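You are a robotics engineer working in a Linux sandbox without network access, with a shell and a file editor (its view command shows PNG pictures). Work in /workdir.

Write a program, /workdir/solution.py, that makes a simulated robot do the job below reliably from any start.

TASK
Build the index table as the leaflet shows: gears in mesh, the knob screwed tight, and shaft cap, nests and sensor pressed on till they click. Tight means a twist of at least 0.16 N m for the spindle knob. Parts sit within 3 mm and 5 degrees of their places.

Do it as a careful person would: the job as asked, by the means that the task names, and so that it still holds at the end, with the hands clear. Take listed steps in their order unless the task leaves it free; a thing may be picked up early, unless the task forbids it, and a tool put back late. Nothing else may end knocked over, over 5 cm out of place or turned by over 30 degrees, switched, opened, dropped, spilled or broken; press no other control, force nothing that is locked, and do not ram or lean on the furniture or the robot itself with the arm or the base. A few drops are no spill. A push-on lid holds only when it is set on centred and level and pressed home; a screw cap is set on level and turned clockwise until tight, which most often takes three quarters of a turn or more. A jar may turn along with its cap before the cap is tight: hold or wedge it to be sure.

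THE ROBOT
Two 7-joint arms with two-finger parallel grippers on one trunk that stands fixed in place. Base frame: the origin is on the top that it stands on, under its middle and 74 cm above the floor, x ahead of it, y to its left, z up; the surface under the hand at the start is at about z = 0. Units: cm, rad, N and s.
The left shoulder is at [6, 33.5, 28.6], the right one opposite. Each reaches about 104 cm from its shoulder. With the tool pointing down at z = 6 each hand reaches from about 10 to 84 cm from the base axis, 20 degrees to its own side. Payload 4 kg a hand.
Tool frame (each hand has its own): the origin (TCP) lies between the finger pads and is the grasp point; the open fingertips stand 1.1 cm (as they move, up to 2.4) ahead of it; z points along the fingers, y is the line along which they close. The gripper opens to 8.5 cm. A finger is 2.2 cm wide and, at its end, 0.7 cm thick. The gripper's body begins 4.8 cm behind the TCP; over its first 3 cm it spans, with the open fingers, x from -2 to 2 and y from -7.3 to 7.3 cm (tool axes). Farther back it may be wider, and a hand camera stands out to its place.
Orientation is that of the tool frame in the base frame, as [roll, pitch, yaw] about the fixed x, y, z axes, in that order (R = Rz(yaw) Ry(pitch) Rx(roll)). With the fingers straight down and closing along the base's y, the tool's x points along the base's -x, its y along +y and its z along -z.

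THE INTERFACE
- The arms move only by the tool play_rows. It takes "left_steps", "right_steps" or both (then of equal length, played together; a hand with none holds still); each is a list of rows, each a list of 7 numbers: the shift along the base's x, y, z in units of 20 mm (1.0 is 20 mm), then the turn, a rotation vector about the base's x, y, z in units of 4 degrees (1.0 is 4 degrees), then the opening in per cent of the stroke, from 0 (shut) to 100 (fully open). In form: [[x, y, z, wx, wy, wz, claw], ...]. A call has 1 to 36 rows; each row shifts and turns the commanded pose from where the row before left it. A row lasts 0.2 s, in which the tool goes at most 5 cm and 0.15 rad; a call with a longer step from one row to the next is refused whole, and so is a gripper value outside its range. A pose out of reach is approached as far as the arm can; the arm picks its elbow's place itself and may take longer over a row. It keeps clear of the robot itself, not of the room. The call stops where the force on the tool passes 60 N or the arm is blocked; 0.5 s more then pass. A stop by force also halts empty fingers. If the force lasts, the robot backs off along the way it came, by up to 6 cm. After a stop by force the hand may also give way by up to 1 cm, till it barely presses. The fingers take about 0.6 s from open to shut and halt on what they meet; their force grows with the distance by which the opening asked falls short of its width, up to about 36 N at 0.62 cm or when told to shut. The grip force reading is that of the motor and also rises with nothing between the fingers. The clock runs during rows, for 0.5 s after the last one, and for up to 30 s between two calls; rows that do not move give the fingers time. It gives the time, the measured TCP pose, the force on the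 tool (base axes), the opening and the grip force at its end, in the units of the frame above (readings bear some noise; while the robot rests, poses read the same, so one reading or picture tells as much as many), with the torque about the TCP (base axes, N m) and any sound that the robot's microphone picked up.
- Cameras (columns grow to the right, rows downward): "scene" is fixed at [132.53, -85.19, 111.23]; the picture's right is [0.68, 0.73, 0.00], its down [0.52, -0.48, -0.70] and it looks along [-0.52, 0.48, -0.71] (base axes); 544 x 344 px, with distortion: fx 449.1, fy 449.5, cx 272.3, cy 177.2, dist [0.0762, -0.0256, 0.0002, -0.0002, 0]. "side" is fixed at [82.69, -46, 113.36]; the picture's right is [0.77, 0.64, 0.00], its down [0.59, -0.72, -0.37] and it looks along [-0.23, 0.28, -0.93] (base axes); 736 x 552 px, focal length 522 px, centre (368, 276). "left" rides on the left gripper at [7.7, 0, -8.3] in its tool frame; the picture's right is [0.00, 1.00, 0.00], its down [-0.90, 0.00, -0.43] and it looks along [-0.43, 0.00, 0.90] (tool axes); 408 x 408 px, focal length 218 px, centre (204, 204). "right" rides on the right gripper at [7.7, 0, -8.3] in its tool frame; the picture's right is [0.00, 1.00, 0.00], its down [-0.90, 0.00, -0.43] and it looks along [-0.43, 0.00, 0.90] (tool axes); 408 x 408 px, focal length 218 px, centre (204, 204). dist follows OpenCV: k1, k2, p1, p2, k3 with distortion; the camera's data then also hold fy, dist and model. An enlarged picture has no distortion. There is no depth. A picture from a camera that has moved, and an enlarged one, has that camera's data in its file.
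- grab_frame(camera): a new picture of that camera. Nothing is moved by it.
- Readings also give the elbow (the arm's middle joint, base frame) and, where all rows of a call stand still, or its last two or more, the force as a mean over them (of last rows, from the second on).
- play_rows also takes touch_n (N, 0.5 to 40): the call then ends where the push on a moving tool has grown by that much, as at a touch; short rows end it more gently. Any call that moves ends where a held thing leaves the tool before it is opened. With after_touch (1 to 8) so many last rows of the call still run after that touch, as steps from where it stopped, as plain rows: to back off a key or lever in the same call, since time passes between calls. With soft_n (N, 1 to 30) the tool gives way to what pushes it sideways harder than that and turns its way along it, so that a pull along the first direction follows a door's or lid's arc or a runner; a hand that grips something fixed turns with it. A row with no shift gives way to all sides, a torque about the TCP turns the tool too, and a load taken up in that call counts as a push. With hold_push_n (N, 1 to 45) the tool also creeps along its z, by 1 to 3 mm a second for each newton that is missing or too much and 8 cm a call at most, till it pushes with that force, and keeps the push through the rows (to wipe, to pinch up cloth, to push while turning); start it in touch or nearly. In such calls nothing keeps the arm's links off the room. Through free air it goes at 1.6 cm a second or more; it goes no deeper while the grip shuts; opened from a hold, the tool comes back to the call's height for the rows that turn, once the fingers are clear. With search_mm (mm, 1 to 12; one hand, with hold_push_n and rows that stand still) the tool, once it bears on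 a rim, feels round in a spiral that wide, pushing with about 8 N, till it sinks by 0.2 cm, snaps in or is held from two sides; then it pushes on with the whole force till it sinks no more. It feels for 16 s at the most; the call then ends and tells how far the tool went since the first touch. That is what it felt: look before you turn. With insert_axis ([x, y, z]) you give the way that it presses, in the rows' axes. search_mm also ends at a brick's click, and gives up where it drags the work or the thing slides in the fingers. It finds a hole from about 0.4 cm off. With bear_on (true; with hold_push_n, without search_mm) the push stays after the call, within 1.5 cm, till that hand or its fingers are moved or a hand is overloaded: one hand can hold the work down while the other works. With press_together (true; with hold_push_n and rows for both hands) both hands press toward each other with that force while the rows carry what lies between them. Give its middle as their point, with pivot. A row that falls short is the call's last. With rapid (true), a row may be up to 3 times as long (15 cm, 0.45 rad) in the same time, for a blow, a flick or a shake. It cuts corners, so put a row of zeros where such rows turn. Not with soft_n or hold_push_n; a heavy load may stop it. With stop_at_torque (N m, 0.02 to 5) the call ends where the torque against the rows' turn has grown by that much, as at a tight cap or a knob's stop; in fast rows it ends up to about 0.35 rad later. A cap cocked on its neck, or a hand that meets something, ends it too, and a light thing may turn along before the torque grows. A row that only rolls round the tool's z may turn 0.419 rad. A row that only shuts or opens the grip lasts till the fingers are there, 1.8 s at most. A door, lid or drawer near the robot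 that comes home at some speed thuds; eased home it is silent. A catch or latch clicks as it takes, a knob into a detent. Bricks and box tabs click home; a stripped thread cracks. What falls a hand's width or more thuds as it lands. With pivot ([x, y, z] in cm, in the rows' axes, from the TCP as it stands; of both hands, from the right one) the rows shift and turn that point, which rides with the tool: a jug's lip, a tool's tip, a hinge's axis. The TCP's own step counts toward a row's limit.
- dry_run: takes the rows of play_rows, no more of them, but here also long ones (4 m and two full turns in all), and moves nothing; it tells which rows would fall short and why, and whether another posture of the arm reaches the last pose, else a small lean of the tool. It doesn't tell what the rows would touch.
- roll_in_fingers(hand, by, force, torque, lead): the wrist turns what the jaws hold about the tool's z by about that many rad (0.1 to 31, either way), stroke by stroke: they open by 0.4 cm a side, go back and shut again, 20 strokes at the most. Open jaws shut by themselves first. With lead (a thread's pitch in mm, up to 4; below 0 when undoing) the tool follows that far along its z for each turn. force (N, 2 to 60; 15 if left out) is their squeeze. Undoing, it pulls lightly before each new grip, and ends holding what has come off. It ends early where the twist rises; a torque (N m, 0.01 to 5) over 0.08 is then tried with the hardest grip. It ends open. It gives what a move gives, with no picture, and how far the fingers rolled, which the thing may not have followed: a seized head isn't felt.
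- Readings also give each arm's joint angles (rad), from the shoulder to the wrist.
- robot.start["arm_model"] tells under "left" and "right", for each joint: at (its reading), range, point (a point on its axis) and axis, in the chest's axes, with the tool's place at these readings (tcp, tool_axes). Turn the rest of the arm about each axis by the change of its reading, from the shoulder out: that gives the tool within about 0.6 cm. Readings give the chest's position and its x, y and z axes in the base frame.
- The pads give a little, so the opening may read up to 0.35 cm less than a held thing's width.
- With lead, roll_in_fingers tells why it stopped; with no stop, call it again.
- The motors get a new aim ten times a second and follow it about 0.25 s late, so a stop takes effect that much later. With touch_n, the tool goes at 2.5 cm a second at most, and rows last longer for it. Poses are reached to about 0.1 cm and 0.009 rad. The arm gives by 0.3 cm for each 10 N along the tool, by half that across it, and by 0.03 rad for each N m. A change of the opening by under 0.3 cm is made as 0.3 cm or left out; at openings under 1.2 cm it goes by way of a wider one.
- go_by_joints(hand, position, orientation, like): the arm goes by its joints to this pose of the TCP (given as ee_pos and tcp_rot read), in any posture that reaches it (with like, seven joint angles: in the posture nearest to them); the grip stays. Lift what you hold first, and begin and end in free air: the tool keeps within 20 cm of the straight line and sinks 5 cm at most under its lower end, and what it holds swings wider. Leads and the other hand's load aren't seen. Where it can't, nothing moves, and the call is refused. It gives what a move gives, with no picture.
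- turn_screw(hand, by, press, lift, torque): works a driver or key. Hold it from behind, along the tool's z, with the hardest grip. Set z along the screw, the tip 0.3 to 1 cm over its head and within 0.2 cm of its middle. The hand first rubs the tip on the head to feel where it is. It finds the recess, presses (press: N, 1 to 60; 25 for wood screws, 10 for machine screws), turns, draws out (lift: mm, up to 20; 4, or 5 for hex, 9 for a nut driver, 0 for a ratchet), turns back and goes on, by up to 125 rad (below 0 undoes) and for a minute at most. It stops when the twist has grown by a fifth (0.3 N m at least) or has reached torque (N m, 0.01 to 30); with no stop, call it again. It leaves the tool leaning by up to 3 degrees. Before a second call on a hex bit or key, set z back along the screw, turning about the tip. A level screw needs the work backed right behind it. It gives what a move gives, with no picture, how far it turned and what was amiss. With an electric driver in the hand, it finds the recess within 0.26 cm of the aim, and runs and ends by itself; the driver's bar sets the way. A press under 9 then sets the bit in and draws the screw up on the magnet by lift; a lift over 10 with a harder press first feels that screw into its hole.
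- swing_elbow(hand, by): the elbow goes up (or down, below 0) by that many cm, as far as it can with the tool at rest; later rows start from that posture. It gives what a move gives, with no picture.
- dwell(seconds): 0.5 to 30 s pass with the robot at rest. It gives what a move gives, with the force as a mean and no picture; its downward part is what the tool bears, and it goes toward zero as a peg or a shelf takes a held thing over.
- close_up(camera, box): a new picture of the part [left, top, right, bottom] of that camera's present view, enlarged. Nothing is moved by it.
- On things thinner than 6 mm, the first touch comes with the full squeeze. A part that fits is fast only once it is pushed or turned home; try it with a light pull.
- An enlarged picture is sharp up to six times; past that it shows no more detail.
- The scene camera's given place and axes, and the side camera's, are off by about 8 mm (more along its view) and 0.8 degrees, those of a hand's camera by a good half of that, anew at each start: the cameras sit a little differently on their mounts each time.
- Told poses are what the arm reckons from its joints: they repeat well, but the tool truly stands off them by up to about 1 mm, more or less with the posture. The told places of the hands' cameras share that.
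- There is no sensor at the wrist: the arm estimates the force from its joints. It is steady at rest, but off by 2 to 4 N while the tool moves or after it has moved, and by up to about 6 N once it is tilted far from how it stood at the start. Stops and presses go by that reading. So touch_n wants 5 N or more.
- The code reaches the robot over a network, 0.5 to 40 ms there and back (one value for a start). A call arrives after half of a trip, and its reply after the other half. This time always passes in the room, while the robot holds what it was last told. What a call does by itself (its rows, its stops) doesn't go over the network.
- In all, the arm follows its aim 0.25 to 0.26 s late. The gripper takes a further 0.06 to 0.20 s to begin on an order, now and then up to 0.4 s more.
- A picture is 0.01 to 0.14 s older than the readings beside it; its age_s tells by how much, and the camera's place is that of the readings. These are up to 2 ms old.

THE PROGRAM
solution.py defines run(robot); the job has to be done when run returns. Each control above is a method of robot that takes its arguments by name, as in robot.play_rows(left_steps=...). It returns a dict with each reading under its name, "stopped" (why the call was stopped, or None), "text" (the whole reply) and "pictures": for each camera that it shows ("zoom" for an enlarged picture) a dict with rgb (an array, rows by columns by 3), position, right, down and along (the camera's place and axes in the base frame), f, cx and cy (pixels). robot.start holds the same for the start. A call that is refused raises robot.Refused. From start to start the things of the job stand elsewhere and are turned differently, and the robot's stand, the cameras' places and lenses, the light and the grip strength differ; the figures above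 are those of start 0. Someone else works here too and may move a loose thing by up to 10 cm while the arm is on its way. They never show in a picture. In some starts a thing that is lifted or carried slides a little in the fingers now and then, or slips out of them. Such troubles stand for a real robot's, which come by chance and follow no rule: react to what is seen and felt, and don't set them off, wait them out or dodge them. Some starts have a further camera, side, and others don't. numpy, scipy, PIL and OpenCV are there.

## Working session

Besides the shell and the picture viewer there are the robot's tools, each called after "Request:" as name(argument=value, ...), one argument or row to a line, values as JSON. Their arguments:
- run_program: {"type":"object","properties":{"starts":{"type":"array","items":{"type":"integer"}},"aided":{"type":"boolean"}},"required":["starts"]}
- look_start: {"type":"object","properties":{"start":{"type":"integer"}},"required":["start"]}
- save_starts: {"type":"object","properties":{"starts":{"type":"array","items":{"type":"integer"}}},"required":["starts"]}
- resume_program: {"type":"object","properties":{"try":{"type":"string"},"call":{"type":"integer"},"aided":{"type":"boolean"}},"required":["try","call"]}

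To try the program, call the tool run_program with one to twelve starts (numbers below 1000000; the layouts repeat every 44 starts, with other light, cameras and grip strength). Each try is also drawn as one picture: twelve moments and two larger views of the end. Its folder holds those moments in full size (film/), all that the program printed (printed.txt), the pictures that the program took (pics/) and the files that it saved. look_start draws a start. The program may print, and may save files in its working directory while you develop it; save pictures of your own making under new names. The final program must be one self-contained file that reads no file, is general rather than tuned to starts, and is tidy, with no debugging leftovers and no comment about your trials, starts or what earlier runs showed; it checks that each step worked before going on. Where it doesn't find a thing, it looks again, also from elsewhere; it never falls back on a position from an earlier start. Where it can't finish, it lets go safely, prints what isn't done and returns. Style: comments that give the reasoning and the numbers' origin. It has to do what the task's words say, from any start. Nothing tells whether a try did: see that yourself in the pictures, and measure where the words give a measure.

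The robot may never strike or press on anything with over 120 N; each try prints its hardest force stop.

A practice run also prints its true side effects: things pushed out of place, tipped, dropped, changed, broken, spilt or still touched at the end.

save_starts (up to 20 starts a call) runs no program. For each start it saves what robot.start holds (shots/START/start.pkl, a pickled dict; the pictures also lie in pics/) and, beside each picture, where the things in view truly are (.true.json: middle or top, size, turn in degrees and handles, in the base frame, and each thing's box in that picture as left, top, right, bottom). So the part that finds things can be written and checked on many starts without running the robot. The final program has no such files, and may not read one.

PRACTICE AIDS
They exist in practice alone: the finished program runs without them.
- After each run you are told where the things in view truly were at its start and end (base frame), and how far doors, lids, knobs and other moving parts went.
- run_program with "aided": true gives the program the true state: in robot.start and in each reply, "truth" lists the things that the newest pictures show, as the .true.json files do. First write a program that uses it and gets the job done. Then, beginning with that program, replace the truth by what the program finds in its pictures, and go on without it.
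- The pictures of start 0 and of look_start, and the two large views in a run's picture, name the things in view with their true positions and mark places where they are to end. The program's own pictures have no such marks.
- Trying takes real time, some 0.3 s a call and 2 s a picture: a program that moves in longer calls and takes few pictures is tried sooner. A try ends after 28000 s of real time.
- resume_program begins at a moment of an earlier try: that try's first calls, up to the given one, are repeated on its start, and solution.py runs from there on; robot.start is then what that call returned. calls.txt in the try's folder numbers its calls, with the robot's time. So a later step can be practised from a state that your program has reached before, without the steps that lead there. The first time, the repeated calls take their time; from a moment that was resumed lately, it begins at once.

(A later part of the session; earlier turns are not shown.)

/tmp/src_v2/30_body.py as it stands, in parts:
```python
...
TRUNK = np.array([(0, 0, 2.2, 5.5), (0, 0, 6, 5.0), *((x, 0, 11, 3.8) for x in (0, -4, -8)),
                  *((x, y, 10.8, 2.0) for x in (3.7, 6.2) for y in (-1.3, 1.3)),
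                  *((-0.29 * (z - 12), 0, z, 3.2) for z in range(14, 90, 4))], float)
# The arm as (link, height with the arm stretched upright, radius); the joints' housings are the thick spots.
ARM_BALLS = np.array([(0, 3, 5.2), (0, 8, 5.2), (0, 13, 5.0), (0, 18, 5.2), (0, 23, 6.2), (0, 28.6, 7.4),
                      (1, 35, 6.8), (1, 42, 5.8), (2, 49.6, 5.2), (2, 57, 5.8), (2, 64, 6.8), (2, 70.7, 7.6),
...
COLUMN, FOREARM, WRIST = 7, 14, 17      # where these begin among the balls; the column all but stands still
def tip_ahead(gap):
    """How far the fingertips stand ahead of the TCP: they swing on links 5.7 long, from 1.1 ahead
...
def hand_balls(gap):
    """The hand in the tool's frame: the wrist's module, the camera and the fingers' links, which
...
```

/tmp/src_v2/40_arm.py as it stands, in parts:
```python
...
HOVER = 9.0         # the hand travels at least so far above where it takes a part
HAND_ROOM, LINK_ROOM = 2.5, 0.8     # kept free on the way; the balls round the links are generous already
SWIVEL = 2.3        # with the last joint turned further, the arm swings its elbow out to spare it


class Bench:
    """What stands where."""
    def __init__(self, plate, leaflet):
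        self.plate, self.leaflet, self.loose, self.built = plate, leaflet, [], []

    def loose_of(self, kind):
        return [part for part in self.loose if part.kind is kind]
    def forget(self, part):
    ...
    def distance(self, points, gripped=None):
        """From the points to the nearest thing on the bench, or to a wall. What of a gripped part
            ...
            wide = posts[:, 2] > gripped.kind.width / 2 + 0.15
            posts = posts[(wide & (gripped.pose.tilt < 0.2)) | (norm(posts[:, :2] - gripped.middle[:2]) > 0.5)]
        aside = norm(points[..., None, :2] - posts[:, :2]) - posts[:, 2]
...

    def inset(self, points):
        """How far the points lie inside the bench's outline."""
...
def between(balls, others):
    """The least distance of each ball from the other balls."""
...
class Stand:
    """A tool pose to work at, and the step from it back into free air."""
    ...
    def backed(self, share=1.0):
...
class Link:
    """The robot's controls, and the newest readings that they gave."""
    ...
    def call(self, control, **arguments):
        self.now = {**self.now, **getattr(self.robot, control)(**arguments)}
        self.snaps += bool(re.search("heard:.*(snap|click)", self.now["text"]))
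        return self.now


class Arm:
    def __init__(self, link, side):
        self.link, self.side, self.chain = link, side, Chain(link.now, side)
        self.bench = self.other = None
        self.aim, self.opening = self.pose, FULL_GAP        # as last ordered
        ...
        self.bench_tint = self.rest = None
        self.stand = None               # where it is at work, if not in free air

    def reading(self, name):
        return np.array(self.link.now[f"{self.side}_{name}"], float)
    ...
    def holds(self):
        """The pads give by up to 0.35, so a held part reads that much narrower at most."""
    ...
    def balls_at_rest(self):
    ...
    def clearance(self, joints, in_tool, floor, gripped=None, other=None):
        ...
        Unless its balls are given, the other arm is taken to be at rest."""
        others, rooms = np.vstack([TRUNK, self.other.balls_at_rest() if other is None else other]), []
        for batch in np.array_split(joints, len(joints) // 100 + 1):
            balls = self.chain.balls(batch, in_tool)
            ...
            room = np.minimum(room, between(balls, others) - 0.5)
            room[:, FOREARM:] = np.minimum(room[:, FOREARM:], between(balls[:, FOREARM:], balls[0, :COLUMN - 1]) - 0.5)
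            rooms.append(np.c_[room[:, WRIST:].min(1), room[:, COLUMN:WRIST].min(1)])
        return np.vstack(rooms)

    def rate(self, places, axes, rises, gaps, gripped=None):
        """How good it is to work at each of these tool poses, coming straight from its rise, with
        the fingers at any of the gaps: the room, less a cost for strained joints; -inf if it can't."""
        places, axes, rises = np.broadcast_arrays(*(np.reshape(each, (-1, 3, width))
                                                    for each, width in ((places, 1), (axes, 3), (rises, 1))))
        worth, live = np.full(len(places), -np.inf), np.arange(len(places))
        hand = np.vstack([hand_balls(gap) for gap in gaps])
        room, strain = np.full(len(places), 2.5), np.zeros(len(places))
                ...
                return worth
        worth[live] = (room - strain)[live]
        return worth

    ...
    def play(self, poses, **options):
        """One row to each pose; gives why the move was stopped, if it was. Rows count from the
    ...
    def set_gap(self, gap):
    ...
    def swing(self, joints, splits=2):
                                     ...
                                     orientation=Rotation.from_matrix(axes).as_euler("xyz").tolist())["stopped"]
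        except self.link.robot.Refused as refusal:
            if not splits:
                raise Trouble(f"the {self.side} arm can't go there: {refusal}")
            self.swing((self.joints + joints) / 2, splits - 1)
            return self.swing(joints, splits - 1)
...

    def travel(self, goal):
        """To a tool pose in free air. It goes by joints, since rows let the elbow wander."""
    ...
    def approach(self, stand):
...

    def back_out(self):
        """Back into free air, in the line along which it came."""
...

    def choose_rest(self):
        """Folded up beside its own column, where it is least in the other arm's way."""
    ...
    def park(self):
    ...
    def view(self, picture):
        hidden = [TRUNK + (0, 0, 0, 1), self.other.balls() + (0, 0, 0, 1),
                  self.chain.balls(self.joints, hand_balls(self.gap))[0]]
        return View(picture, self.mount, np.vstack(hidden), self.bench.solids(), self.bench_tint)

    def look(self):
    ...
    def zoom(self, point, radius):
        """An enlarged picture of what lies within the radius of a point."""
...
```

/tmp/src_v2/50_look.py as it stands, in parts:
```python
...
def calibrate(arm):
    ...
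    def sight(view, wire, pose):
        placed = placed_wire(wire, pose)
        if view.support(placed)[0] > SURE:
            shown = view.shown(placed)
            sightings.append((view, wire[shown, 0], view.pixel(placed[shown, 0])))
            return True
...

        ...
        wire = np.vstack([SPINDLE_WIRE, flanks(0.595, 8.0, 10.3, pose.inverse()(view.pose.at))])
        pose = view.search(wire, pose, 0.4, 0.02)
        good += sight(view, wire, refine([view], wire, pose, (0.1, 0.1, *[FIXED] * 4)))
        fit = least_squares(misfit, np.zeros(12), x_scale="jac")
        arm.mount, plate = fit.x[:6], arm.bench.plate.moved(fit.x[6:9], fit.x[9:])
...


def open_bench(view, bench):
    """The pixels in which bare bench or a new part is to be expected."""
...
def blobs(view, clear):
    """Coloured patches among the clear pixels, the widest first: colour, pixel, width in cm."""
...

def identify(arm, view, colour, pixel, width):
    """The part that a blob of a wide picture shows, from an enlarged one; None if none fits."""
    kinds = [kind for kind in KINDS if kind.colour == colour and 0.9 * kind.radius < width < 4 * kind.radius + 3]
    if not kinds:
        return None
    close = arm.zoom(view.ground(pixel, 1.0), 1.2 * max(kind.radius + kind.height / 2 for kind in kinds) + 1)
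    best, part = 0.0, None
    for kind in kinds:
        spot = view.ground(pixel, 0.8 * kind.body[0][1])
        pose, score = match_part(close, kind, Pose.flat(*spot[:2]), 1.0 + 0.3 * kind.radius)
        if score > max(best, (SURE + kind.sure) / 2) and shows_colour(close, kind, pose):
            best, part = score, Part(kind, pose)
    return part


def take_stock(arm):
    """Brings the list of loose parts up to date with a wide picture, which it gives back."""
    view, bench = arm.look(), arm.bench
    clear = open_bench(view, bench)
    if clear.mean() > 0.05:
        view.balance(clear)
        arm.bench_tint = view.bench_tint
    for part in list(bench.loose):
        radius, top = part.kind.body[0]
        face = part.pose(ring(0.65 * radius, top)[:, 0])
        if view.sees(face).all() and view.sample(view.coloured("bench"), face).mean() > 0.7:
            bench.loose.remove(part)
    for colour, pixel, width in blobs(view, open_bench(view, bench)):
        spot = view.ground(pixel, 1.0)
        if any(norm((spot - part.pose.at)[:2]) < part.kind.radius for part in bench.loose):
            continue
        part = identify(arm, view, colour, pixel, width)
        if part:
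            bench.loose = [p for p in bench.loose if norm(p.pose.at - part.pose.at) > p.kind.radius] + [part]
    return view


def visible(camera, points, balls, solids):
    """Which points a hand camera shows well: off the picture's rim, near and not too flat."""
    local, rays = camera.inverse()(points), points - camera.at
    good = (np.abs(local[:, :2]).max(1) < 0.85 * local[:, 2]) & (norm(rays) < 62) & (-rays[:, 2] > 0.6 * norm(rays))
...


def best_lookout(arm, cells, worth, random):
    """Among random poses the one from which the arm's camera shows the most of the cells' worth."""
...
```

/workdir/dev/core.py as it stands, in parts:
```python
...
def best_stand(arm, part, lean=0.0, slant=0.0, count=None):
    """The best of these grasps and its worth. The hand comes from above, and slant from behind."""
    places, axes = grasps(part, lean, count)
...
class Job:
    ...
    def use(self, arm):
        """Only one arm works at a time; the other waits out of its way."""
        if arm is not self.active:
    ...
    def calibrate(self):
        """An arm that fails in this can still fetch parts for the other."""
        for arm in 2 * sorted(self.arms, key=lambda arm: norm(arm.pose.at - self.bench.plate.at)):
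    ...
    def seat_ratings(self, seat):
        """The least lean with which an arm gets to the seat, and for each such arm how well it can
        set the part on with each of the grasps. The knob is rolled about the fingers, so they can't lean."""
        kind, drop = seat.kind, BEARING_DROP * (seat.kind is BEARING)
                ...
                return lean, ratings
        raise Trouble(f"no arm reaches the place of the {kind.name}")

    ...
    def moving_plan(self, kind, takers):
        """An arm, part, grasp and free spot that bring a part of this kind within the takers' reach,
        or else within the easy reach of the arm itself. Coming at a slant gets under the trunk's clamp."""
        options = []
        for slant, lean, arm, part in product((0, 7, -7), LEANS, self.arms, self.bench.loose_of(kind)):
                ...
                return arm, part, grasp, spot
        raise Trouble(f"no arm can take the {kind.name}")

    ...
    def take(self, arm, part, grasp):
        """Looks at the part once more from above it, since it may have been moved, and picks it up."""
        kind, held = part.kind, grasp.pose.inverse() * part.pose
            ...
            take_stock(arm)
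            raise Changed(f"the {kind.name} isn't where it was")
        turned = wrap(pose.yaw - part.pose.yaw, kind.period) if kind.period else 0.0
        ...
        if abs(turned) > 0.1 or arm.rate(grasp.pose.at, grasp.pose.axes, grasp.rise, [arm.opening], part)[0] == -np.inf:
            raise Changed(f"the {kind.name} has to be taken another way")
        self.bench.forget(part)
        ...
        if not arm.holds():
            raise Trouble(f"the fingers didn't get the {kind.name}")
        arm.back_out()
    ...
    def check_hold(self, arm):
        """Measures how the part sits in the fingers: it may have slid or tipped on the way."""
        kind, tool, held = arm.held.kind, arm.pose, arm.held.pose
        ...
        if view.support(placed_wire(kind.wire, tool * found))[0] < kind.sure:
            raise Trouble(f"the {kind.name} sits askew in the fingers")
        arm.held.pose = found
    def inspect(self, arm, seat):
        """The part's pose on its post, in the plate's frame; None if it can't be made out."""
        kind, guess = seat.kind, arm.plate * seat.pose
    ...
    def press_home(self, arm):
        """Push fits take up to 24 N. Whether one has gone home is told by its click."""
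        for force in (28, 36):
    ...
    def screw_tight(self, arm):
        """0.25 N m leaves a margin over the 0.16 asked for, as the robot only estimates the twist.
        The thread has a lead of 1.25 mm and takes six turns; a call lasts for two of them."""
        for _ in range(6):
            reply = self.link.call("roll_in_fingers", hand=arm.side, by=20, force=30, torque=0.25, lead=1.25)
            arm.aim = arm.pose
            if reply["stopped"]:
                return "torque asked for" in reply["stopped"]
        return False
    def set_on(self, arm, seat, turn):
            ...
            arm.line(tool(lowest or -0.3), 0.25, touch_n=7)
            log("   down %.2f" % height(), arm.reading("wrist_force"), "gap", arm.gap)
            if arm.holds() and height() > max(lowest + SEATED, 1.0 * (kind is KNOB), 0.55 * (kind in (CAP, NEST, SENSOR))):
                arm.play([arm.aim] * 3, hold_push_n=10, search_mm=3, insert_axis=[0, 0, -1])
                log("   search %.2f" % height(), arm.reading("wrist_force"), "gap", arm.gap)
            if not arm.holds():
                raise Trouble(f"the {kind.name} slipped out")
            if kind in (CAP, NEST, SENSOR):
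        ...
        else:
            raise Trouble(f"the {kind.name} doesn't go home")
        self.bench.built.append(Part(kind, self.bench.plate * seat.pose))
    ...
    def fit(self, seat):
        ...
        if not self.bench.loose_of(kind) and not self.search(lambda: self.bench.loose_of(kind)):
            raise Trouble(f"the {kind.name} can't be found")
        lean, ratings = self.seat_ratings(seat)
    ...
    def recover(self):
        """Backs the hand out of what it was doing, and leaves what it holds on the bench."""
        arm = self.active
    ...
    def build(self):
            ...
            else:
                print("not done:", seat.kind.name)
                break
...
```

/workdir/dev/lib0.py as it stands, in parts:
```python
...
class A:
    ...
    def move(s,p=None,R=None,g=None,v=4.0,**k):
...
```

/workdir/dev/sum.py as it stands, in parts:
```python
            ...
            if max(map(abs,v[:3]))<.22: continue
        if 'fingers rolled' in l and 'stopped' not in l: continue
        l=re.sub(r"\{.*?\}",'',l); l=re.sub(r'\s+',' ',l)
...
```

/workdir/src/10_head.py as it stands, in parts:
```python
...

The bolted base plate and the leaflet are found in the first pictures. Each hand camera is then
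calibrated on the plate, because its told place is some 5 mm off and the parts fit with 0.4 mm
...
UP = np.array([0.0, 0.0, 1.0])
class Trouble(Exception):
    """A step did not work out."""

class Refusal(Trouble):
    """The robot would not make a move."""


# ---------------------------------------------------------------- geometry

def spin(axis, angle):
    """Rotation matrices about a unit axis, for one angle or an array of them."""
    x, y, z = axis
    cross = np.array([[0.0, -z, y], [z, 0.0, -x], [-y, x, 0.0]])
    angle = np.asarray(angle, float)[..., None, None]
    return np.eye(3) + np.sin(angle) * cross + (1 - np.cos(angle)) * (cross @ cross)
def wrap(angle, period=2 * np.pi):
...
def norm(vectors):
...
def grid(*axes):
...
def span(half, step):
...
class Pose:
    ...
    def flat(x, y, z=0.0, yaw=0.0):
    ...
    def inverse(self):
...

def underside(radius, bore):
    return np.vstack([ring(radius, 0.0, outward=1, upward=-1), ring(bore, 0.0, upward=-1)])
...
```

```bash
cd /workdir; python - <<'EOF'
def sub(f, a, b):
    s=open(f).read(); assert s.count(a)==1, (f,a,s.count(a)); open(f,'w').write(s.replace(a,b))
f='src/30_body.py'
sub(f,"ARM_BALLS = np.array([(0, 3, 5.2),","ARM_BALLS = np.array([(0, 3, 4.3),")
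f='src/40_arm.py'
sub(f,'''SWIVEL = 2.3    # with the last joint turned further, the arm swings its elbow out to spare it
''','''SWIVEL = 2.3    # with the last joint turned further, the arm swings its elbow out to spare it
GUARD = 0.9     # the robot's own guard keeps the hands this much farther off the arms' columns
''')
sub(f,'''        self.plate, self.leaflet, self.loose, self.built = plate, leaflet, [], []
''','''        self.plate, self.leaflet, self.loose, self.built = plate, leaflet, [], []
        self.wanted = None      # the kind whose turn it is; only that is looked for lying any way up
''')
sub(f,'''            posts = posts[(wide & (gripped.pose.tilt < 0.2)) | (norm(posts[:, :2] - gripped.middle[:2]) > 0.5)]''',
'''            posts = posts[(wide & (not gripped.tilt)) | (norm(posts[:, :2] - gripped.middle[:2]) > 0.5)]''')
sub(f,'''        self.now = {**self.now, **getattr(self.robot, control)(**arguments)}
        self.snaps += bool(re.search("heard:.*(snap|click)", self.now["text"]))
        return self.now
''','''        try:
            self.now = {**self.now, **getattr(self.robot, control)(**arguments)}
        except self.robot.Refused as refusal:
            raise Refusal(f"{control} was refused: {refusal}") from None
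        self.snaps += bool(re.search("heard:.*(snap|click)", self.now["text"]))
        if "out of reach" in self.now["text"]:
            self.now["stopped"] = self.now["stopped"] or "out of reach"
        return self.now
''')
sub(f,'''        self.stand = None               # where it is at work, if not in free air
''','''        self.stand = None               # where it is at work, if not in free air
        self.failures = []              # tool poses at which it was stopped or got nowhere
''')
sub(f,'''        others, rooms = np.vstack([TRUNK, self.other.balls_at_rest() if other is None else other]), []
''','''        other = self.other.balls_at_rest() if other is None else other
        others, rooms = np.vstack([TRUNK, other[:COLUMN] + (0, 0, 0, GUARD), other[COLUMN:]]), []
''')
sub(f,'''            room[:, FOREARM:] = np.minimum(room[:, FOREARM:], between(balls[:, FOREARM:], balls[0, :COLUMN - 1]) - 0.5)
''','''            own = between(balls[:, FOREARM:], balls[0, :COLUMN - 1]) - 0.5 - GUARD
            room[:, FOREARM:] = np.minimum(room[:, FOREARM:], own)
''')
sub(f,'''        the fingers at any of the gaps: the room, less a cost for strained joints; -inf if it can't."""''',
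'''        the fingers at any of the gaps: the room, less a cost for strained joints and for an earlier
        failure there; -inf if it can't, or has failed there twice."""''')
sub(f,'''        worth, live = np.full(len(places), -np.inf), np.arange(len(places))
''','''        failed = np.zeros(len(places))
        for pose in self.failures:
            failed += (norm(places[..., 0] - pose.at) < 2) & ((axes * pose.axes).sum((1, 2)) > 1 + 2 * np.cos(0.4))
        worth, live = np.full(len(places), -np.inf), np.flatnonzero(failed < 2)
''')
sub(f,'''        worth[live] = (room - strain)[live]''','''        worth[live] = (room - strain - 2 * failed)[live]''')
sub(f,'''        except self.link.robot.Refused as refusal:
            if not splits:
                raise Trouble(f"the {self.side} arm can't go there: {refusal}")
''','''        except Refusal:
            if not splits:
                raise
''')
sub(f,'''        hidden = [TRUNK + (0, 0, 0, 1), self.other.balls() + (0, 0, 0, 1),
                  self.chain.balls(self.joints, hand_balls(self.gap))[0]]
''','''        hidden = [TRUNK + (0, 0, 0, 0.5), self.other.balls() + (0, 0, 0, 0.5),
                  self.chain.balls(self.joints, hand_balls(self.gap))[0]]
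''')
f='src/50_look.py'
sub(f,'''        placed = placed_wire(wire, pose)
        if view.support(placed)[0] > SURE:
            shown = view.shown(placed)
''','''        if view.support(wire, pose) > SURE:
            placed = placed_wire(wire, pose)
            shown = view.shown(placed)
''')
sub(f,'''        pose = view.search(wire, pose, 0.4, 0.02)
        good += sight(view, wire, refine([view], wire, pose, (0.1, 0.1, *[FIXED] * 4)))
''','''        pose = view.search(wire, [pose], 0.4, 0.02)
        good += sight(view, wire, view.refine(wire, pose, (0.1, 0.1, *[FIXED] * 4)))
''')
s=open(f).read()
a=s.index('def identify('); b=s.index('def visible(')
s=s[:a]+'''def identify(arm, view, colour, pixel, width):
    """The part that a blob of a wide picture shows, from an enlarged one; None if none fits."""
    kinds = [kind for kind in KINDS if kind.colour == colour and 0.9 * kind.radius < width < 4 * kind.radius + 3]
    if not kinds:
        return None
    close = arm.zoom(view.ground(pixel, 1.0), 1.2 * max(kind.radius + kind.height / 2 for kind in kinds) + 1)
    best, found = SURE, None
    for kind in kinds:
        guesses = [(0.0, 0.0, 0.8 * kind.body[0][1])]
        if kind is arm.bench.wanted and kind.under is not None:
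            guesses += [(0.0, UPSIDE_DOWN, 0.8 * kind.height)] + [(k * np.pi / 3, ON_SIDE, kind.radius) for k in range(6)]
        for yaw, tilt, level in guesses:
            guess = Part(kind, kind.resting(view.ground(pixel, level) * (1, 1, 0), yaw, tilt))
            part, fit = match_part(close, guess, 1.0 + 0.3 * kind.radius + 0.3 * kind.height * bool(tilt))
            if fit - 0.05 * bool(tilt) > best:
                best, found = fit - 0.05 * bool(tilt), part
    return found


def take_stock(arm):
    """Brings the list of loose parts up to date with a wide picture, which it gives back."""
    view, bench = arm.look(), arm.bench
    clear = open_bench(view, bench)
    if clear.mean() > 0.05:
        view.balance(clear)
        arm.bench_tint = view.bench_tint
    for part in bench.loose:
        if view.sees(part.face()).all() and view.sample(view.coloured("bench"), part.face()).mean() > 0.7:
            bench.forget(part)
    for colour, pixel, width in blobs(view, open_bench(view, bench)):
        spot = view.ground(pixel, 1.0)
        if any(norm((spot - part.middle)[:2]) < part.kind.radius for part in bench.loose):
            continue
        part = identify(arm, view, colour, pixel, width)
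        if part:
            bench.loose = [p for p in bench.loose if norm(p.spot - part.spot) > p.kind.radius] + [part]
    return view


'''+s[b:]
open(f,'w').write(s)
EOF
cat > src/60_job.py <<'EOF'
# ---------------------------------------------------------------- the job

OPEN_BY = 1.1                   # the gap beyond a part's width; hand and part are each known to 0.15
PAD = 1.1                       # half a finger's width
CARRY = SPINDLE_TOP + 4.5       # the height of a part's foot over the plate
BEARING_DROP = 2.0              # the palm would meet the spindle, so the bearing slides the last bit
SEATED = 0.3                    # a part that is caught on its post stands at least 0.7 too high
PUSH_FITS = (CAP, NEST, SENSOR)
LEANS = sorted(np.arange(-7, 6) * 0.16, key=abs)    # beyond these the camera or the wrist meets the bench
TRIES = 14                      # a part that lies upside down and far off takes four


def gaps(kind):
    return [kind.width, kind.width + OPEN_BY]


def tips_back(part, lean):
    """Whether a fallen part, taken with this lean, can be put down a quarter turn further."""
    return bool(part.tilt) and min(LEANS) <= lean - np.sign(lean) * ON_SIDE <= max(LEANS) and lean != 0


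def grasps(part, lean=0.0, count=48):
    """Tool poses that take a part by its sides, low down, for headings all round; a leaning pad
    takes it by its lowest corner. On the small gear they put two teeth on each pad. On a fallen
    part the pads stay within its foot and its side, so that it can be set down on either."""
    kind, dip, level = part.kind, PAD * np.sin(lean), PAD * np.cos(lean)
    if part.tilt == ON_SIDE:
        headings = part.pose.yaw + np.pi * (lean > 0) + np.array([0] if tips_back(part, lean) else [0, np.pi])
        axes = fingers_down(headings, lean)
        tips = part.pose((kind.floor + 0.2 + level) * UP) - min(level, kind.radius - 0.2 - abs(dip)) * UP
    else:
        count = SMALL_TEETH if kind is SMALL_GEAR else count
        axes = fingers_down(part.pose.yaw + 2 * np.pi * np.arange(count) / count, lean)
        ahead = np.sign(lean) * min(abs(dip), kind.radius - 0.2 - level) if tips_back(part, lean) else dip
        tips = part.spot + ahead * np.cross(axes[:, :, 1], UP) + (kind.floor + 0.25 + abs(dip)) * UP
    return tips - tip_ahead(kind.width) * axes[:, :, 2], axes


def best_stand(arm, part, lean=0.0, slant=0.0, count=36):
    """The best of these grasps and its worth. The hand comes from above, and slant from behind."""
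    places, axes = grasps(part, lean, count)
    rises = HOVER * UP - slant * np.cross(axes[:, :, 1], UP)
    worth = arm.rate(places, axes, rises, gaps(part.kind), part)
    best = worth.argmax()
    return worth[best], Stand(Pose(places[best], axes[best]), rises[best])


class Job:
    def __init__(self, robot):
        self.link = Link(robot)
        self.arms = left, right = [Arm(self.link, side) for side in ("left", "right")]
        left.other, right.other = right, left
        self.random = np.random.default_rng(0)
        self.bench = self.active = None
        self.turn = 0.0         # of the large gear, from the plate's axes
        self.lost_at = None     # where a part last went missing

    def use(self, arm):
        """Only one arm works at a time; the other waits out of its way."""
        if arm is not self.active:
            arm.other.park()
            self.active = arm
        return arm

    def find_bench(self):
        balls = np.vstack([TRUNK] + [arm.balls() for arm in self.arms])
        views = [View(picture, balls=balls + (0, 0, 0, 0.4 if name in ("left", "right") else 1.0))
                 for name, picture in self.link.now["pictures"].items()]
        plate, _ = find_plate(views)
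        leaflet, _ = find_leaflet(views, plate)
        self.bench, self.lost_at = Bench(plate, leaflet), plate.at
        for arm in self.arms:
            arm.bench = self.bench
        for arm in self.arms:
            arm.choose_rest()

    def calibrate(self):
        """An arm that fails in this can still fetch parts for the other."""
        for arm in 2 * sorted(self.arms, key=lambda arm: norm(arm.pose.at - self.bench.plate.at)):
            try:
                if not arm.plate:
                    calibrate(self.use(arm))
                    self.bench.plate = Pose.flat(*arm.plate.at[:2], 0, arm.plate.yaw)
            except Trouble as trouble:
                report(trouble)

    def missing(self, kinds):
        known = [part.kind for part in self.bench.loose + self.bench.built]
        return any(known.count(kind) < kind.count for kind in kinds)

    def search(self, kinds):
        """Looks over the bench, place by place, till no part of these kinds is missing."""
        plate = self.bench.plate
        cells = plate(grid(*(np.arange(low + 2, high, 3.0) for low, high in zip(BENCH_LOW, BENCH_HIGH)), [1.0]))
        cells = cells[self.bench.distance(cells) > 1]
        # Parts lie within reach of the work; one that was moved or has fallen is seldom over 15 from there.
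        worth = np.exp(-(norm(cells - plate.at) / 45) ** 2)
        worth += 10 * (len(kinds) == 1) * np.exp(-(norm((cells - self.lost_at)[:, :2]) / 15) ** 2)
        for _ in range(14):
            if not self.missing(kinds):
                return
            view = take_stock(self.active)
            if not self.missing(kinds):
                return
            # A cell counts as seen if a part on it would show whole; a second look is still worth a little.
            around = [visible(view.pose, cells + step, view.balls, view.solids) for step in ring(2.0, 0)[::12, 0]]
            worth[np.all(around, 0)] *= 0.03
            choices = [(*best_lookout(arm, cells, worth, self.random), arm) for arm in self.arms]
            _, pose, arm = max(choices, key=lambda choice: choice[0] * (1.5 if choice[2] is self.active else 1))
            try:
                if pose:
                    self.use(arm).travel(pose)
            except Trouble as trouble:
                report(trouble)

    # -------- choosing

    def seat_ratings(self, seat):
        """The least lean with which an arm gets to the seat, and for each such arm how well it can
        set the part on with each of the grasps. The knob is rolled about the fingers, so they can't lean."""
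        kind = seat.kind
        for lean in LEANS[:1 if kind is KNOB else 5]:
            ratings = {}
            for arm in (arm for arm in self.arms if arm.plate):
                part = Part(kind, arm.plate * seat.pose.moved(BEARING_DROP * (kind is BEARING) * UP))
                worth = arm.rate(*grasps(part, lean), (CARRY - part.pose.at[2]) * UP, gaps(kind), part)
                if worth.max() > -np.inf:
                    ratings[arm] = worth
            if ratings:
                return lean, ratings
        raise Trouble(f"no arm reaches the place of the {kind.name}")

    def direct_plan(self, kind, lean, ratings):
        """The best arm, upright part, grasp and turn of the part at its seat."""
        best = (-np.inf, None)
        for (arm, at_seat), part in product(ratings.items(), self.bench.loose_of(kind)):
            if part.tilt:
                continue
            places, axes = grasps(part, lean)
            taking = arm.rate(places, axes, HOVER * UP, gaps(kind), part)
            turns = 2 * np.pi * np.arange(len(axes)) / len(axes)
            fits = np.abs(wrap(turns[:, None] - turns, kind.period or turns[1])) < 0.01
            worth = np.where(fits, taking[:, None] + at_seat, -np.inf) + (arm is self.active)
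            i, j = np.unravel_index(worth.argmax(), worth.shape)
            if worth[i, j] > best[0]:
                best = (worth[i, j], (arm, part, Stand(Pose(places[i], axes[i]), HOVER * UP), turns[j] - turns[i]))
        return best[1]

    def free_spot(self, arm, held, lean, takers):
        """A stand that puts a held part down with this lean: near the hand, with room for the fingers
        all round, and where one of the takers can take it straight from above, or tip it back."""
        bench, kind = self.bench, held.kind
        spots = bench.plate(grid(*(np.arange(low, high, 4.0) for low, high in zip(BENCH_LOW, BENCH_HIGH)), [0.0]))
        room = np.minimum(bench.distance(spots), bench.inset(spots)) - kind.radius
        feet = np.array([np.zeros(2)] + [each.chain.shoulder[:2] for each in self.arms])
        away = norm(spots[:, None, :2] - feet)
        reach = away[:, [1 + self.arms.index(taker) for taker in takers]]
        usable = (room > 3) & (away.min(1) > 12 + kind.radius) & ((reach > 28) & (reach < 64)).any(1)
        cost = 0.03 * norm(spots - arm.pose.at) + 0.02 * norm(spots - bench.plate.at) - 0.4 * np.minimum(room, 7)
        axes = fingers_down(np.arange(12) * np.pi / 6, lean)
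        under = np.array([Part(kind, Pose(0 * UP, each) * held.pose).spot for each in axes])
        for k in sorted(np.flatnonzero(usable), key=cost.__getitem__)[:120]:
            worth = arm.rate(spots[k] - under, axes, HOVER * UP, gaps(kind))
            stand = Stand(Pose((spots[k] - under)[worth.argmax()], axes[worth.argmax()]), HOVER * UP)
            part = Part(kind, stand.pose * held.pose)
            leans = (0.8, -0.8) if part.tilt else (0.0,)
            if worth.max() > 0 and any(best_stand(taker, part, lean, count=6)[0] > 0 for taker in takers for lean in leans):
                return stand
        return None

    def moving_plan(self, kind, takers):
        """An arm, part, grasp and free spot that bring a part of this kind within the takers' reach,
        or else within the easy reach of the arm itself. A fallen part is tipped back by a quarter
        turn if that can be done where it lies. Coming at a slant gets under the trunk's clamp."""
        def plan(arm, part, grasp, lean, takers):
            held = Part(kind, grasp.pose.inverse() * part.pose)
            spot = self.free_spot(arm, held, lean - np.sign(lean) * ON_SIDE * tips_back(part, lean), takers)
            return spot and (arm, part, grasp, spot)

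        options = []
        for slant, lean, arm, part in product((0, 7, -7), LEANS, self.arms, self.bench.loose_of(kind)):
            worth, grasp = best_stand(arm, part, lean, slant)
            good = worth > 1.5 and (not part.tilt or tips_back(part, lean)) and plan(arm, part, grasp, lean, takers)
            if good:
                return good
            if worth > -np.inf:
                options.append((worth - 0.7 * abs(lean) + 4 * tips_back(part, lean), arm, part, grasp, lean))
        options.sort(key=lambda option: -option[0])
        for (_, arm, part, grasp, lean), own in product(options[:6], (False, True)):
            good = plan(arm, part, grasp, lean, [arm] if own else takers)
            if good:
                return good
        raise Trouble(f"no arm can take the {kind.name}")

    # -------- handling

    def take(self, arm, part, grasp):
        """Looks at the part once more from above it, since it may have been moved, and picks it up."""
        kind, held, self.lost_at = part.kind, grasp.pose.inverse() * part.pose, part.spot
        self.use(arm).set_gap(kind.width + OPEN_BY)
        arm.approach(grasp)
        take_stock(arm)
        seen, fit = match_part(arm.zoom(part.middle, kind.radius + kind.height / 2 + 1), part, 0.8)
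        if fit < SURE - 0.05 or part not in self.bench.loose:
            self.bench.forget(part)
            raise Trouble(f"the {kind.name} isn't where it was")
        period = 2 * np.pi if part.tilt == ON_SIDE else kind.period * (not part.tilt)
        turned = wrap(seen.pose.yaw - part.pose.yaw, period) if period else 0.0
        part.pose = kind.resting(seen.spot, part.pose.yaw + turned, part.tilt)
        grasp.pose = part.pose * held.inverse()
        if abs(turned) > 0.1 or arm.rate(grasp.pose.at, grasp.pose.axes, grasp.rise, gaps(kind), part)[0] == -np.inf:
            raise Trouble(f"the {kind.name} has to be taken another way")
        if arm.line(grasp.backed((2 * kind.reach * bool(part.tilt) + kind.height * (not part.tilt) + 1) / HOVER)) or arm.line(grasp.pose, 0.5, touch_n=10):
            arm.fail(f"the hand was stopped at the {kind.name}")
        self.bench.forget(part)
        arm.set_gap(0)
        arm.held = Part(kind, arm.pose.inverse() * part.pose)
        arm.held.pose.at[1] = 0         # the fingers centre it
        if not arm.holds():
            arm.fail(f"the fingers didn't get the {kind.name}")
        arm.back_out()

    def let_go(self, arm):
        kind, arm.held = arm.held.kind, None
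        arm.set_gap(kind.width + OPEN_BY)
        arm.back_out()

    def put_down(self, arm, spot):
        """It may have slid by 1 in the fingers, so the bench is felt for."""
        arm.approach(spot)
        if not arm.line(spot.backed(0.25), 2.0):
            arm.line(spot.backed(-0.03), 0.3, touch_n=6)
        part = Part(arm.held.kind, arm.pose * arm.held.pose)
        if not arm.holds() or part.spot[2] > 1.5:
            arm.fail(f"the {part.kind.name} didn't get down to the bench")
        self.bench.loose.append(Part(part.kind, part.kind.resting(part.spot * (1, 1, 0), part.pose.yaw, part.tilt)))
        self.let_go(arm)

    def check_hold(self, arm):
        """Measures how the part sits in the fingers: it may have slid or tipped on the way."""
        kind = arm.held.kind
        pose, fit = match_held(arm.zoom(arm.pose(arm.held.middle), kind.radius + kind.height / 2 + 0.7), arm.pose, arm.held)
        if fit < SURE - 0.1:        # the hand's shadow lies on it
            arm.fail(f"the {kind.name} can't be made out in the fingers")
        tipped, arm.held.pose = np.arccos(min(pose.axes[:, 2] @ arm.held.pose.axes[:, 2], 1)), pose
        # The knob is rolled about the tool's own axis, so it has to be on that.
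        if tipped > 0.12 or kind is KNOB and norm(pose(np.outer((0, kind.height), UP))[:, :2]).max() > 0.2:
            raise Trouble(f"the {kind.name} sits askew in the fingers")

    def find_peg(self, arm, seat):
        """A nest's place as its peg stands now: the table turns under a light push."""
        guesses = [arm.plate * Pose.flat(0, 0, 0, turn) * seat.pose for turn in span(0.4, 0.01)]
        view = arm.zoom((arm.plate * seat.pose).at, 3.0)
        pose = view.refine(peg_wire, view.search(peg_wire, guesses, 0.16, 0.04), (0.1, 0.1, *[FIXED] * 4))
        if view.support(peg_wire, pose) < SURE - 0.1:
            arm.fail("the nest's peg can't be made out")
        return pose.at

    def inspect(self, arm, seat):
        """The part's pose on its post, in the plate's frame; None if it can't be made out."""
        kind, guess = seat.kind, arm.plate * seat.pose
        view = arm.zoom(Part(kind, guess).middle, kind.radius + kind.height / 2 + 0.7)
        guesses = [guess.moved(height * UP) for height in np.arange(-0.3, 1.3, 0.1)]
        pose = view.search(kind.wire, guesses, 0.2 * (kind is NEST) + 0.05, 0.05)
        if kind.period:
            pose = view.search(kind.wire, pose.spun(span(0.07, 0.01)), 0.1, 0.05)
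        pose = view.refine(kind.wire, pose, (0.05, 0.05, 0.2, FIXED, FIXED, 0.05 if kind.period else FIXED))
        return arm.plate.inverse() * pose if view.support(kind.wire, pose) > SURE else None

    def press_home(self, arm):
        """Push fits take up to 24 N. Whether one has gone home is told by its click."""
        for force in (16, 26, 36):
            if not self.link.snaps:
                arm.play([arm.aim] * 8, hold_push_n=force, insert_axis=[0, 0, -1])
        return self.link.snaps > 0

    def screw_tight(self, arm):
        """0.25 N m leaves a margin over the 0.16 asked for, as the robot only estimates the twist.
        The thread has a lead of 1.25 mm and takes six turns; a call lasts for two of them. A knob
        that binds within three turns, or never does, sits askew and is screwed off again."""
        def roll(by, **options):
            reply = self.link.call("roll_in_fingers", hand=arm.side, by=by, force=30, lead=1.25 * np.sign(by), **options)
            arm.aim = arm.pose
            return abs(reply["fingers rolled"]), reply["stopped"] or ""

        rolled, stopped = 0.0, ""
        while rolled < 70 and not stopped:
            more, stopped = roll(20, torque=0.25)
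            rolled += max(more, 1)
        if rolled > 19 and "torque asked for" in stopped:
            return True
        for _ in range(6):
            roll(-20)
            if arm.holds():
                return False
        raise Trouble("the knob doesn't come off again")

    def set_on(self, arm, seat, turn):
        """Lowers the held part on to its post and brings it home."""
        kind, lowest = seat.kind, BEARING_DROP * (seat.kind is BEARING)
        place = goal = arm.plate * seat.pose * Pose.flat(0, 0, 0, turn)
        post = seat.post_top - seat.pose.at[2]

        def tool(height, goal):
            return goal.moved(height * UP) * arm.held.pose.inverse()

        def height():
            return (place.inverse() * arm.pose * arm.held.pose).at[2]

        arm.approach(Stand(tool(lowest, goal), (CARRY - seat.pose.at[2] - lowest) * UP))
        self.link.snaps = 0
        # If teeth meet teeth, or the square its socket's rim, it is tried a quarter of a tooth to either side.
        for twist in np.array([0, 1, -1]) * {SMALL_GEAR: 0.11, DISC: 0.04}.get(kind, 0):
            goal = place * Pose.flat(0, 0, 0, twist)
            if kind is NEST:
                arm.line(arm.stand.backed(), 2.0)
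                goal.at = self.find_peg(arm, seat)
                log("   peg", goal.at - place.at)
            if arm.line(tool(post + 2, goal), 2.0):
                arm.fail(f"the {kind.name} was stopped above its place")
            self.check_hold(arm)
            end = tool(lowest + 0.1, goal)
            if arm.rate(end.at, end.axes, 0 * UP, gaps(kind), Part(kind, goal))[0] == -np.inf:
                raise Trouble(f"the {kind.name} can't be set on as it is held")
            arm.line(tool(post + 0.5, goal), 0.7)
            arm.line(tool(lowest or -0.3, goal), 0.25, touch_n=7)
            log("   down %.2f" % height(), arm.reading("wrist_force"), "gap", arm.gap)
            # The knob's thread takes 0.8 above its seat; higher up it stands on the spindle's tip.
            if arm.holds() and not self.link.snaps and height() > lowest + (1.0 if kind is KNOB else SEATED):
                arm.play([arm.aim] * 3, hold_push_n=10, search_mm=3, insert_axis=[0, 0, -1])
                log("   search %.2f" % height(), arm.reading("wrist_force"), "gap", arm.gap)
            if not arm.holds():
                raise Trouble(f"the {kind.name} slipped out")
            if kind in PUSH_FITS:
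                home = self.press_home(arm)
            elif kind is KNOB:
                home = height() < 1.1 and self.screw_tight(arm)
            else:
                home = height() < lowest + SEATED
            log("   home", home, "%.2f" % height(), arm.reading("wrist_force"), "gap", arm.gap)
            if home:
                break
        else:
            arm.fail(f"the {kind.name} doesn't go home")
        if kind is NEST:        # the press turns the table by a degree or so; the nest is the handle to turn it back
            arm.line(tool(0, place), 0.2, touch_n=None)
            log("   back", arm.reading("wrist_force"))
        self.let_go(arm)

    def fit(self, seat):
        """One attempt at a step. Gives whether the part is now in its place."""
        kind = self.bench.wanted = seat.kind
        self.search([kind])
        if not self.bench.loose_of(kind):
            raise Missing(f"the {kind.name} can't be found")
        lean, ratings = self.seat_ratings(seat)
        plan = self.direct_plan(kind, lean, ratings)
        if not plan:
            arm, part, grasp, spot = self.moving_plan(kind, list(ratings))
            self.take(arm, part, grasp)
            self.put_down(arm, spot)
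            return False
        arm, part, grasp, turn = plan
        self.take(arm, part, grasp)
        self.set_on(arm, seat, turn)
        pose = self.inspect(arm, seat)
        log("   inspect", pose and (pose.at - seat.pose.at, np.degrees(pose.yaw).round(1)))
        if pose and kind is LARGE_GEAR:
            self.turn = pose.yaw
        self.bench.built.append(Part(kind, self.bench.plate * seat.pose))
        return True

    def seats(self):
        """The leaflet's steps. Each part rests on the one before; the large gear may stand a little turned."""
        yield Seat(BEARING, Pose.flat(0, 0, PLATE_TOP), SPINDLE_TOP)
        yield Seat(LARGE_GEAR, Pose.flat(0, 0, 4.0), SPINDLE_TOP)
        yield Seat(SMALL_GEAR, Pose.flat(*SHAFT, 3.8, -self.turn * LARGE_TEETH / SMALL_TEETH), SHAFT_TOP)
        yield Seat(CAP, Pose.flat(*SHAFT, 5.3), SHAFT_TOP)
        yield Seat(DISC, Pose.flat(0, 0, 7.1, self.turn), SPINDLE_TOP)
        yield Seat(COLLAR, Pose.flat(0, 0, 9.4), SPINDLE_TOP)
        yield Seat(KNOB, Pose.flat(0, 0, 10.45), SPINDLE_TOP)
        for peg in PEGS:
            yield Seat(NEST, Pose.flat(*peg, 7.9), 8.65)
        yield Seat(SENSOR, Pose.flat(*STUD, 3.5), STUD_TOP)

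    def recover(self):
        """Backs the hand out of what it was doing, and leaves what it holds on the bench."""
        arm = self.active
        if arm.held:
            arm.play([arm.aim] * 2)         # fingers that have lost their part need time to shut
        if arm.held and not arm.holds():
            kind, arm.held, self.lost_at = arm.held.kind, None, arm.pose.at
            arm.set_gap(kind.width + OPEN_BY)
        arm.back_out()
        if arm.held:
            # The lean with which it stands upright, or else lies level.
            x, _, z = arm.held.pose.axes[:, 2]
            leans = [lean for lean in wrap(np.arctan2(-x, -z) + ON_SIDE * np.array([0, 1, -1, 2])) if -1.2 < lean < 0.9]
            spot = self.free_spot(arm, arm.held, leans[0], [arm])
            if not spot:
                raise Trouble(f"there is no free spot for the {arm.held.kind.name}")
            self.put_down(arm, spot)

    def step(self, seat):
        """Gives whether the part got to its place."""
        searches = 0
        for _ in range(TRIES):
            try:
                log("STEP", seat.kind.name, "t", self.link.now["time"])
                self.recover()
                if self.fit(seat):
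                    return True
            except Trouble as trouble:
                report(trouble)
                searches += isinstance(trouble, Missing)
            if searches == 2:
                break
        return False

    def build(self):
        self.find_bench()
        self.calibrate()
        self.search(KINDS)
        for seat in self.seats():
            if not self.step(seat):
                print("not done:", seat.kind.name)
                break
        self.recover()
        self.active.park()


def run(robot):
    Job(robot).build()
EOF
python - <<'EOF'
def sub(f, a, b):
    s=open(f).read(); assert s.count(a)==1, (f,a,s.count(a)); open(f,'w').write(s.replace(a,b))
f='/workdir/src/10_head.py'
sub(f,'''class Refusal(Trouble):
    """The robot would not make a move."""
''','''class Refusal(Trouble):
    """The robot would not make a move."""


class Missing(Trouble):
    """A part is nowhere to be seen."""


def report(trouble):
    print(f"Note: {trouble}.")
''')
sub(f,'''def underside(radius, bore):''','''def peg_wire(eye):
    """A peg of the disc, in the frame of the nest that goes on it."""
    return np.vstack([ring(0.3, 0.73), flanks(0.39, 0.1, 0.6, eye)])


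def underside(radius, bore):''')
f='/workdir/src/40_arm.py'
sub(f,'''    def back_out(self):''','''    def fail(self, trouble):
        """Gives up at this stand, which makes others more likely to be chosen."""
        self.failures.append(self.stand.pose)
        raise Trouble(trouble)

    def back_out(self):''')
sub('/workdir/src/60_job.py',"0.2, touch_n=None)","0.2)")
EOF
```

```text
Traceback (most recent call last):
  File "<stdin>", line 6, in <module>
  File "<stdin>", line 2, in sub
AssertionError: ('src/40_arm.py', 'SWIVEL = 2.3    # with the last joint turned further, the arm swings its elbow out to spare it\n', 0)
```

```bash
cd /workdir; grep -n "SWIVEL" src/40_arm.py; diff src/30_body.py /tmp/src_v2/30_body.py; diff src/40_arm.py /tmp/src_v2/40_arm.py | head -30
```

```text
6:SWIVEL = 2.3        # with the last joint turned further, the arm swings its elbow out to spare it
139:            fine &= np.abs(joints[:, 6]) < SWIVEL
226:        usable = (self.chain.slack(nodes) > 0.15) & (nodes[:, 3] > 0.5) & (np.abs(nodes[:, 6]) < SWIVEL)
12c12
< ARM_BALLS = np.array([(0, 3, 4.3), (0, 8, 5.2), (0, 13, 5.0), (0, 18, 5.2), (0, 23, 6.2), (0, 28.6, 7.4),
---
> ARM_BALLS = np.array([(0, 3, 5.2), (0, 8, 5.2), (0, 13, 5.0), (0, 18, 5.2), (0, 23, 6.2), (0, 28.6, 7.4),
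256,260d255
<     def fail(self, trouble):
<         """Gives up at this stand, which makes others more likely to be chosen."""
<         self.failures.append(self.stand.pose)
<         raise Trouble(trouble)
< 
```

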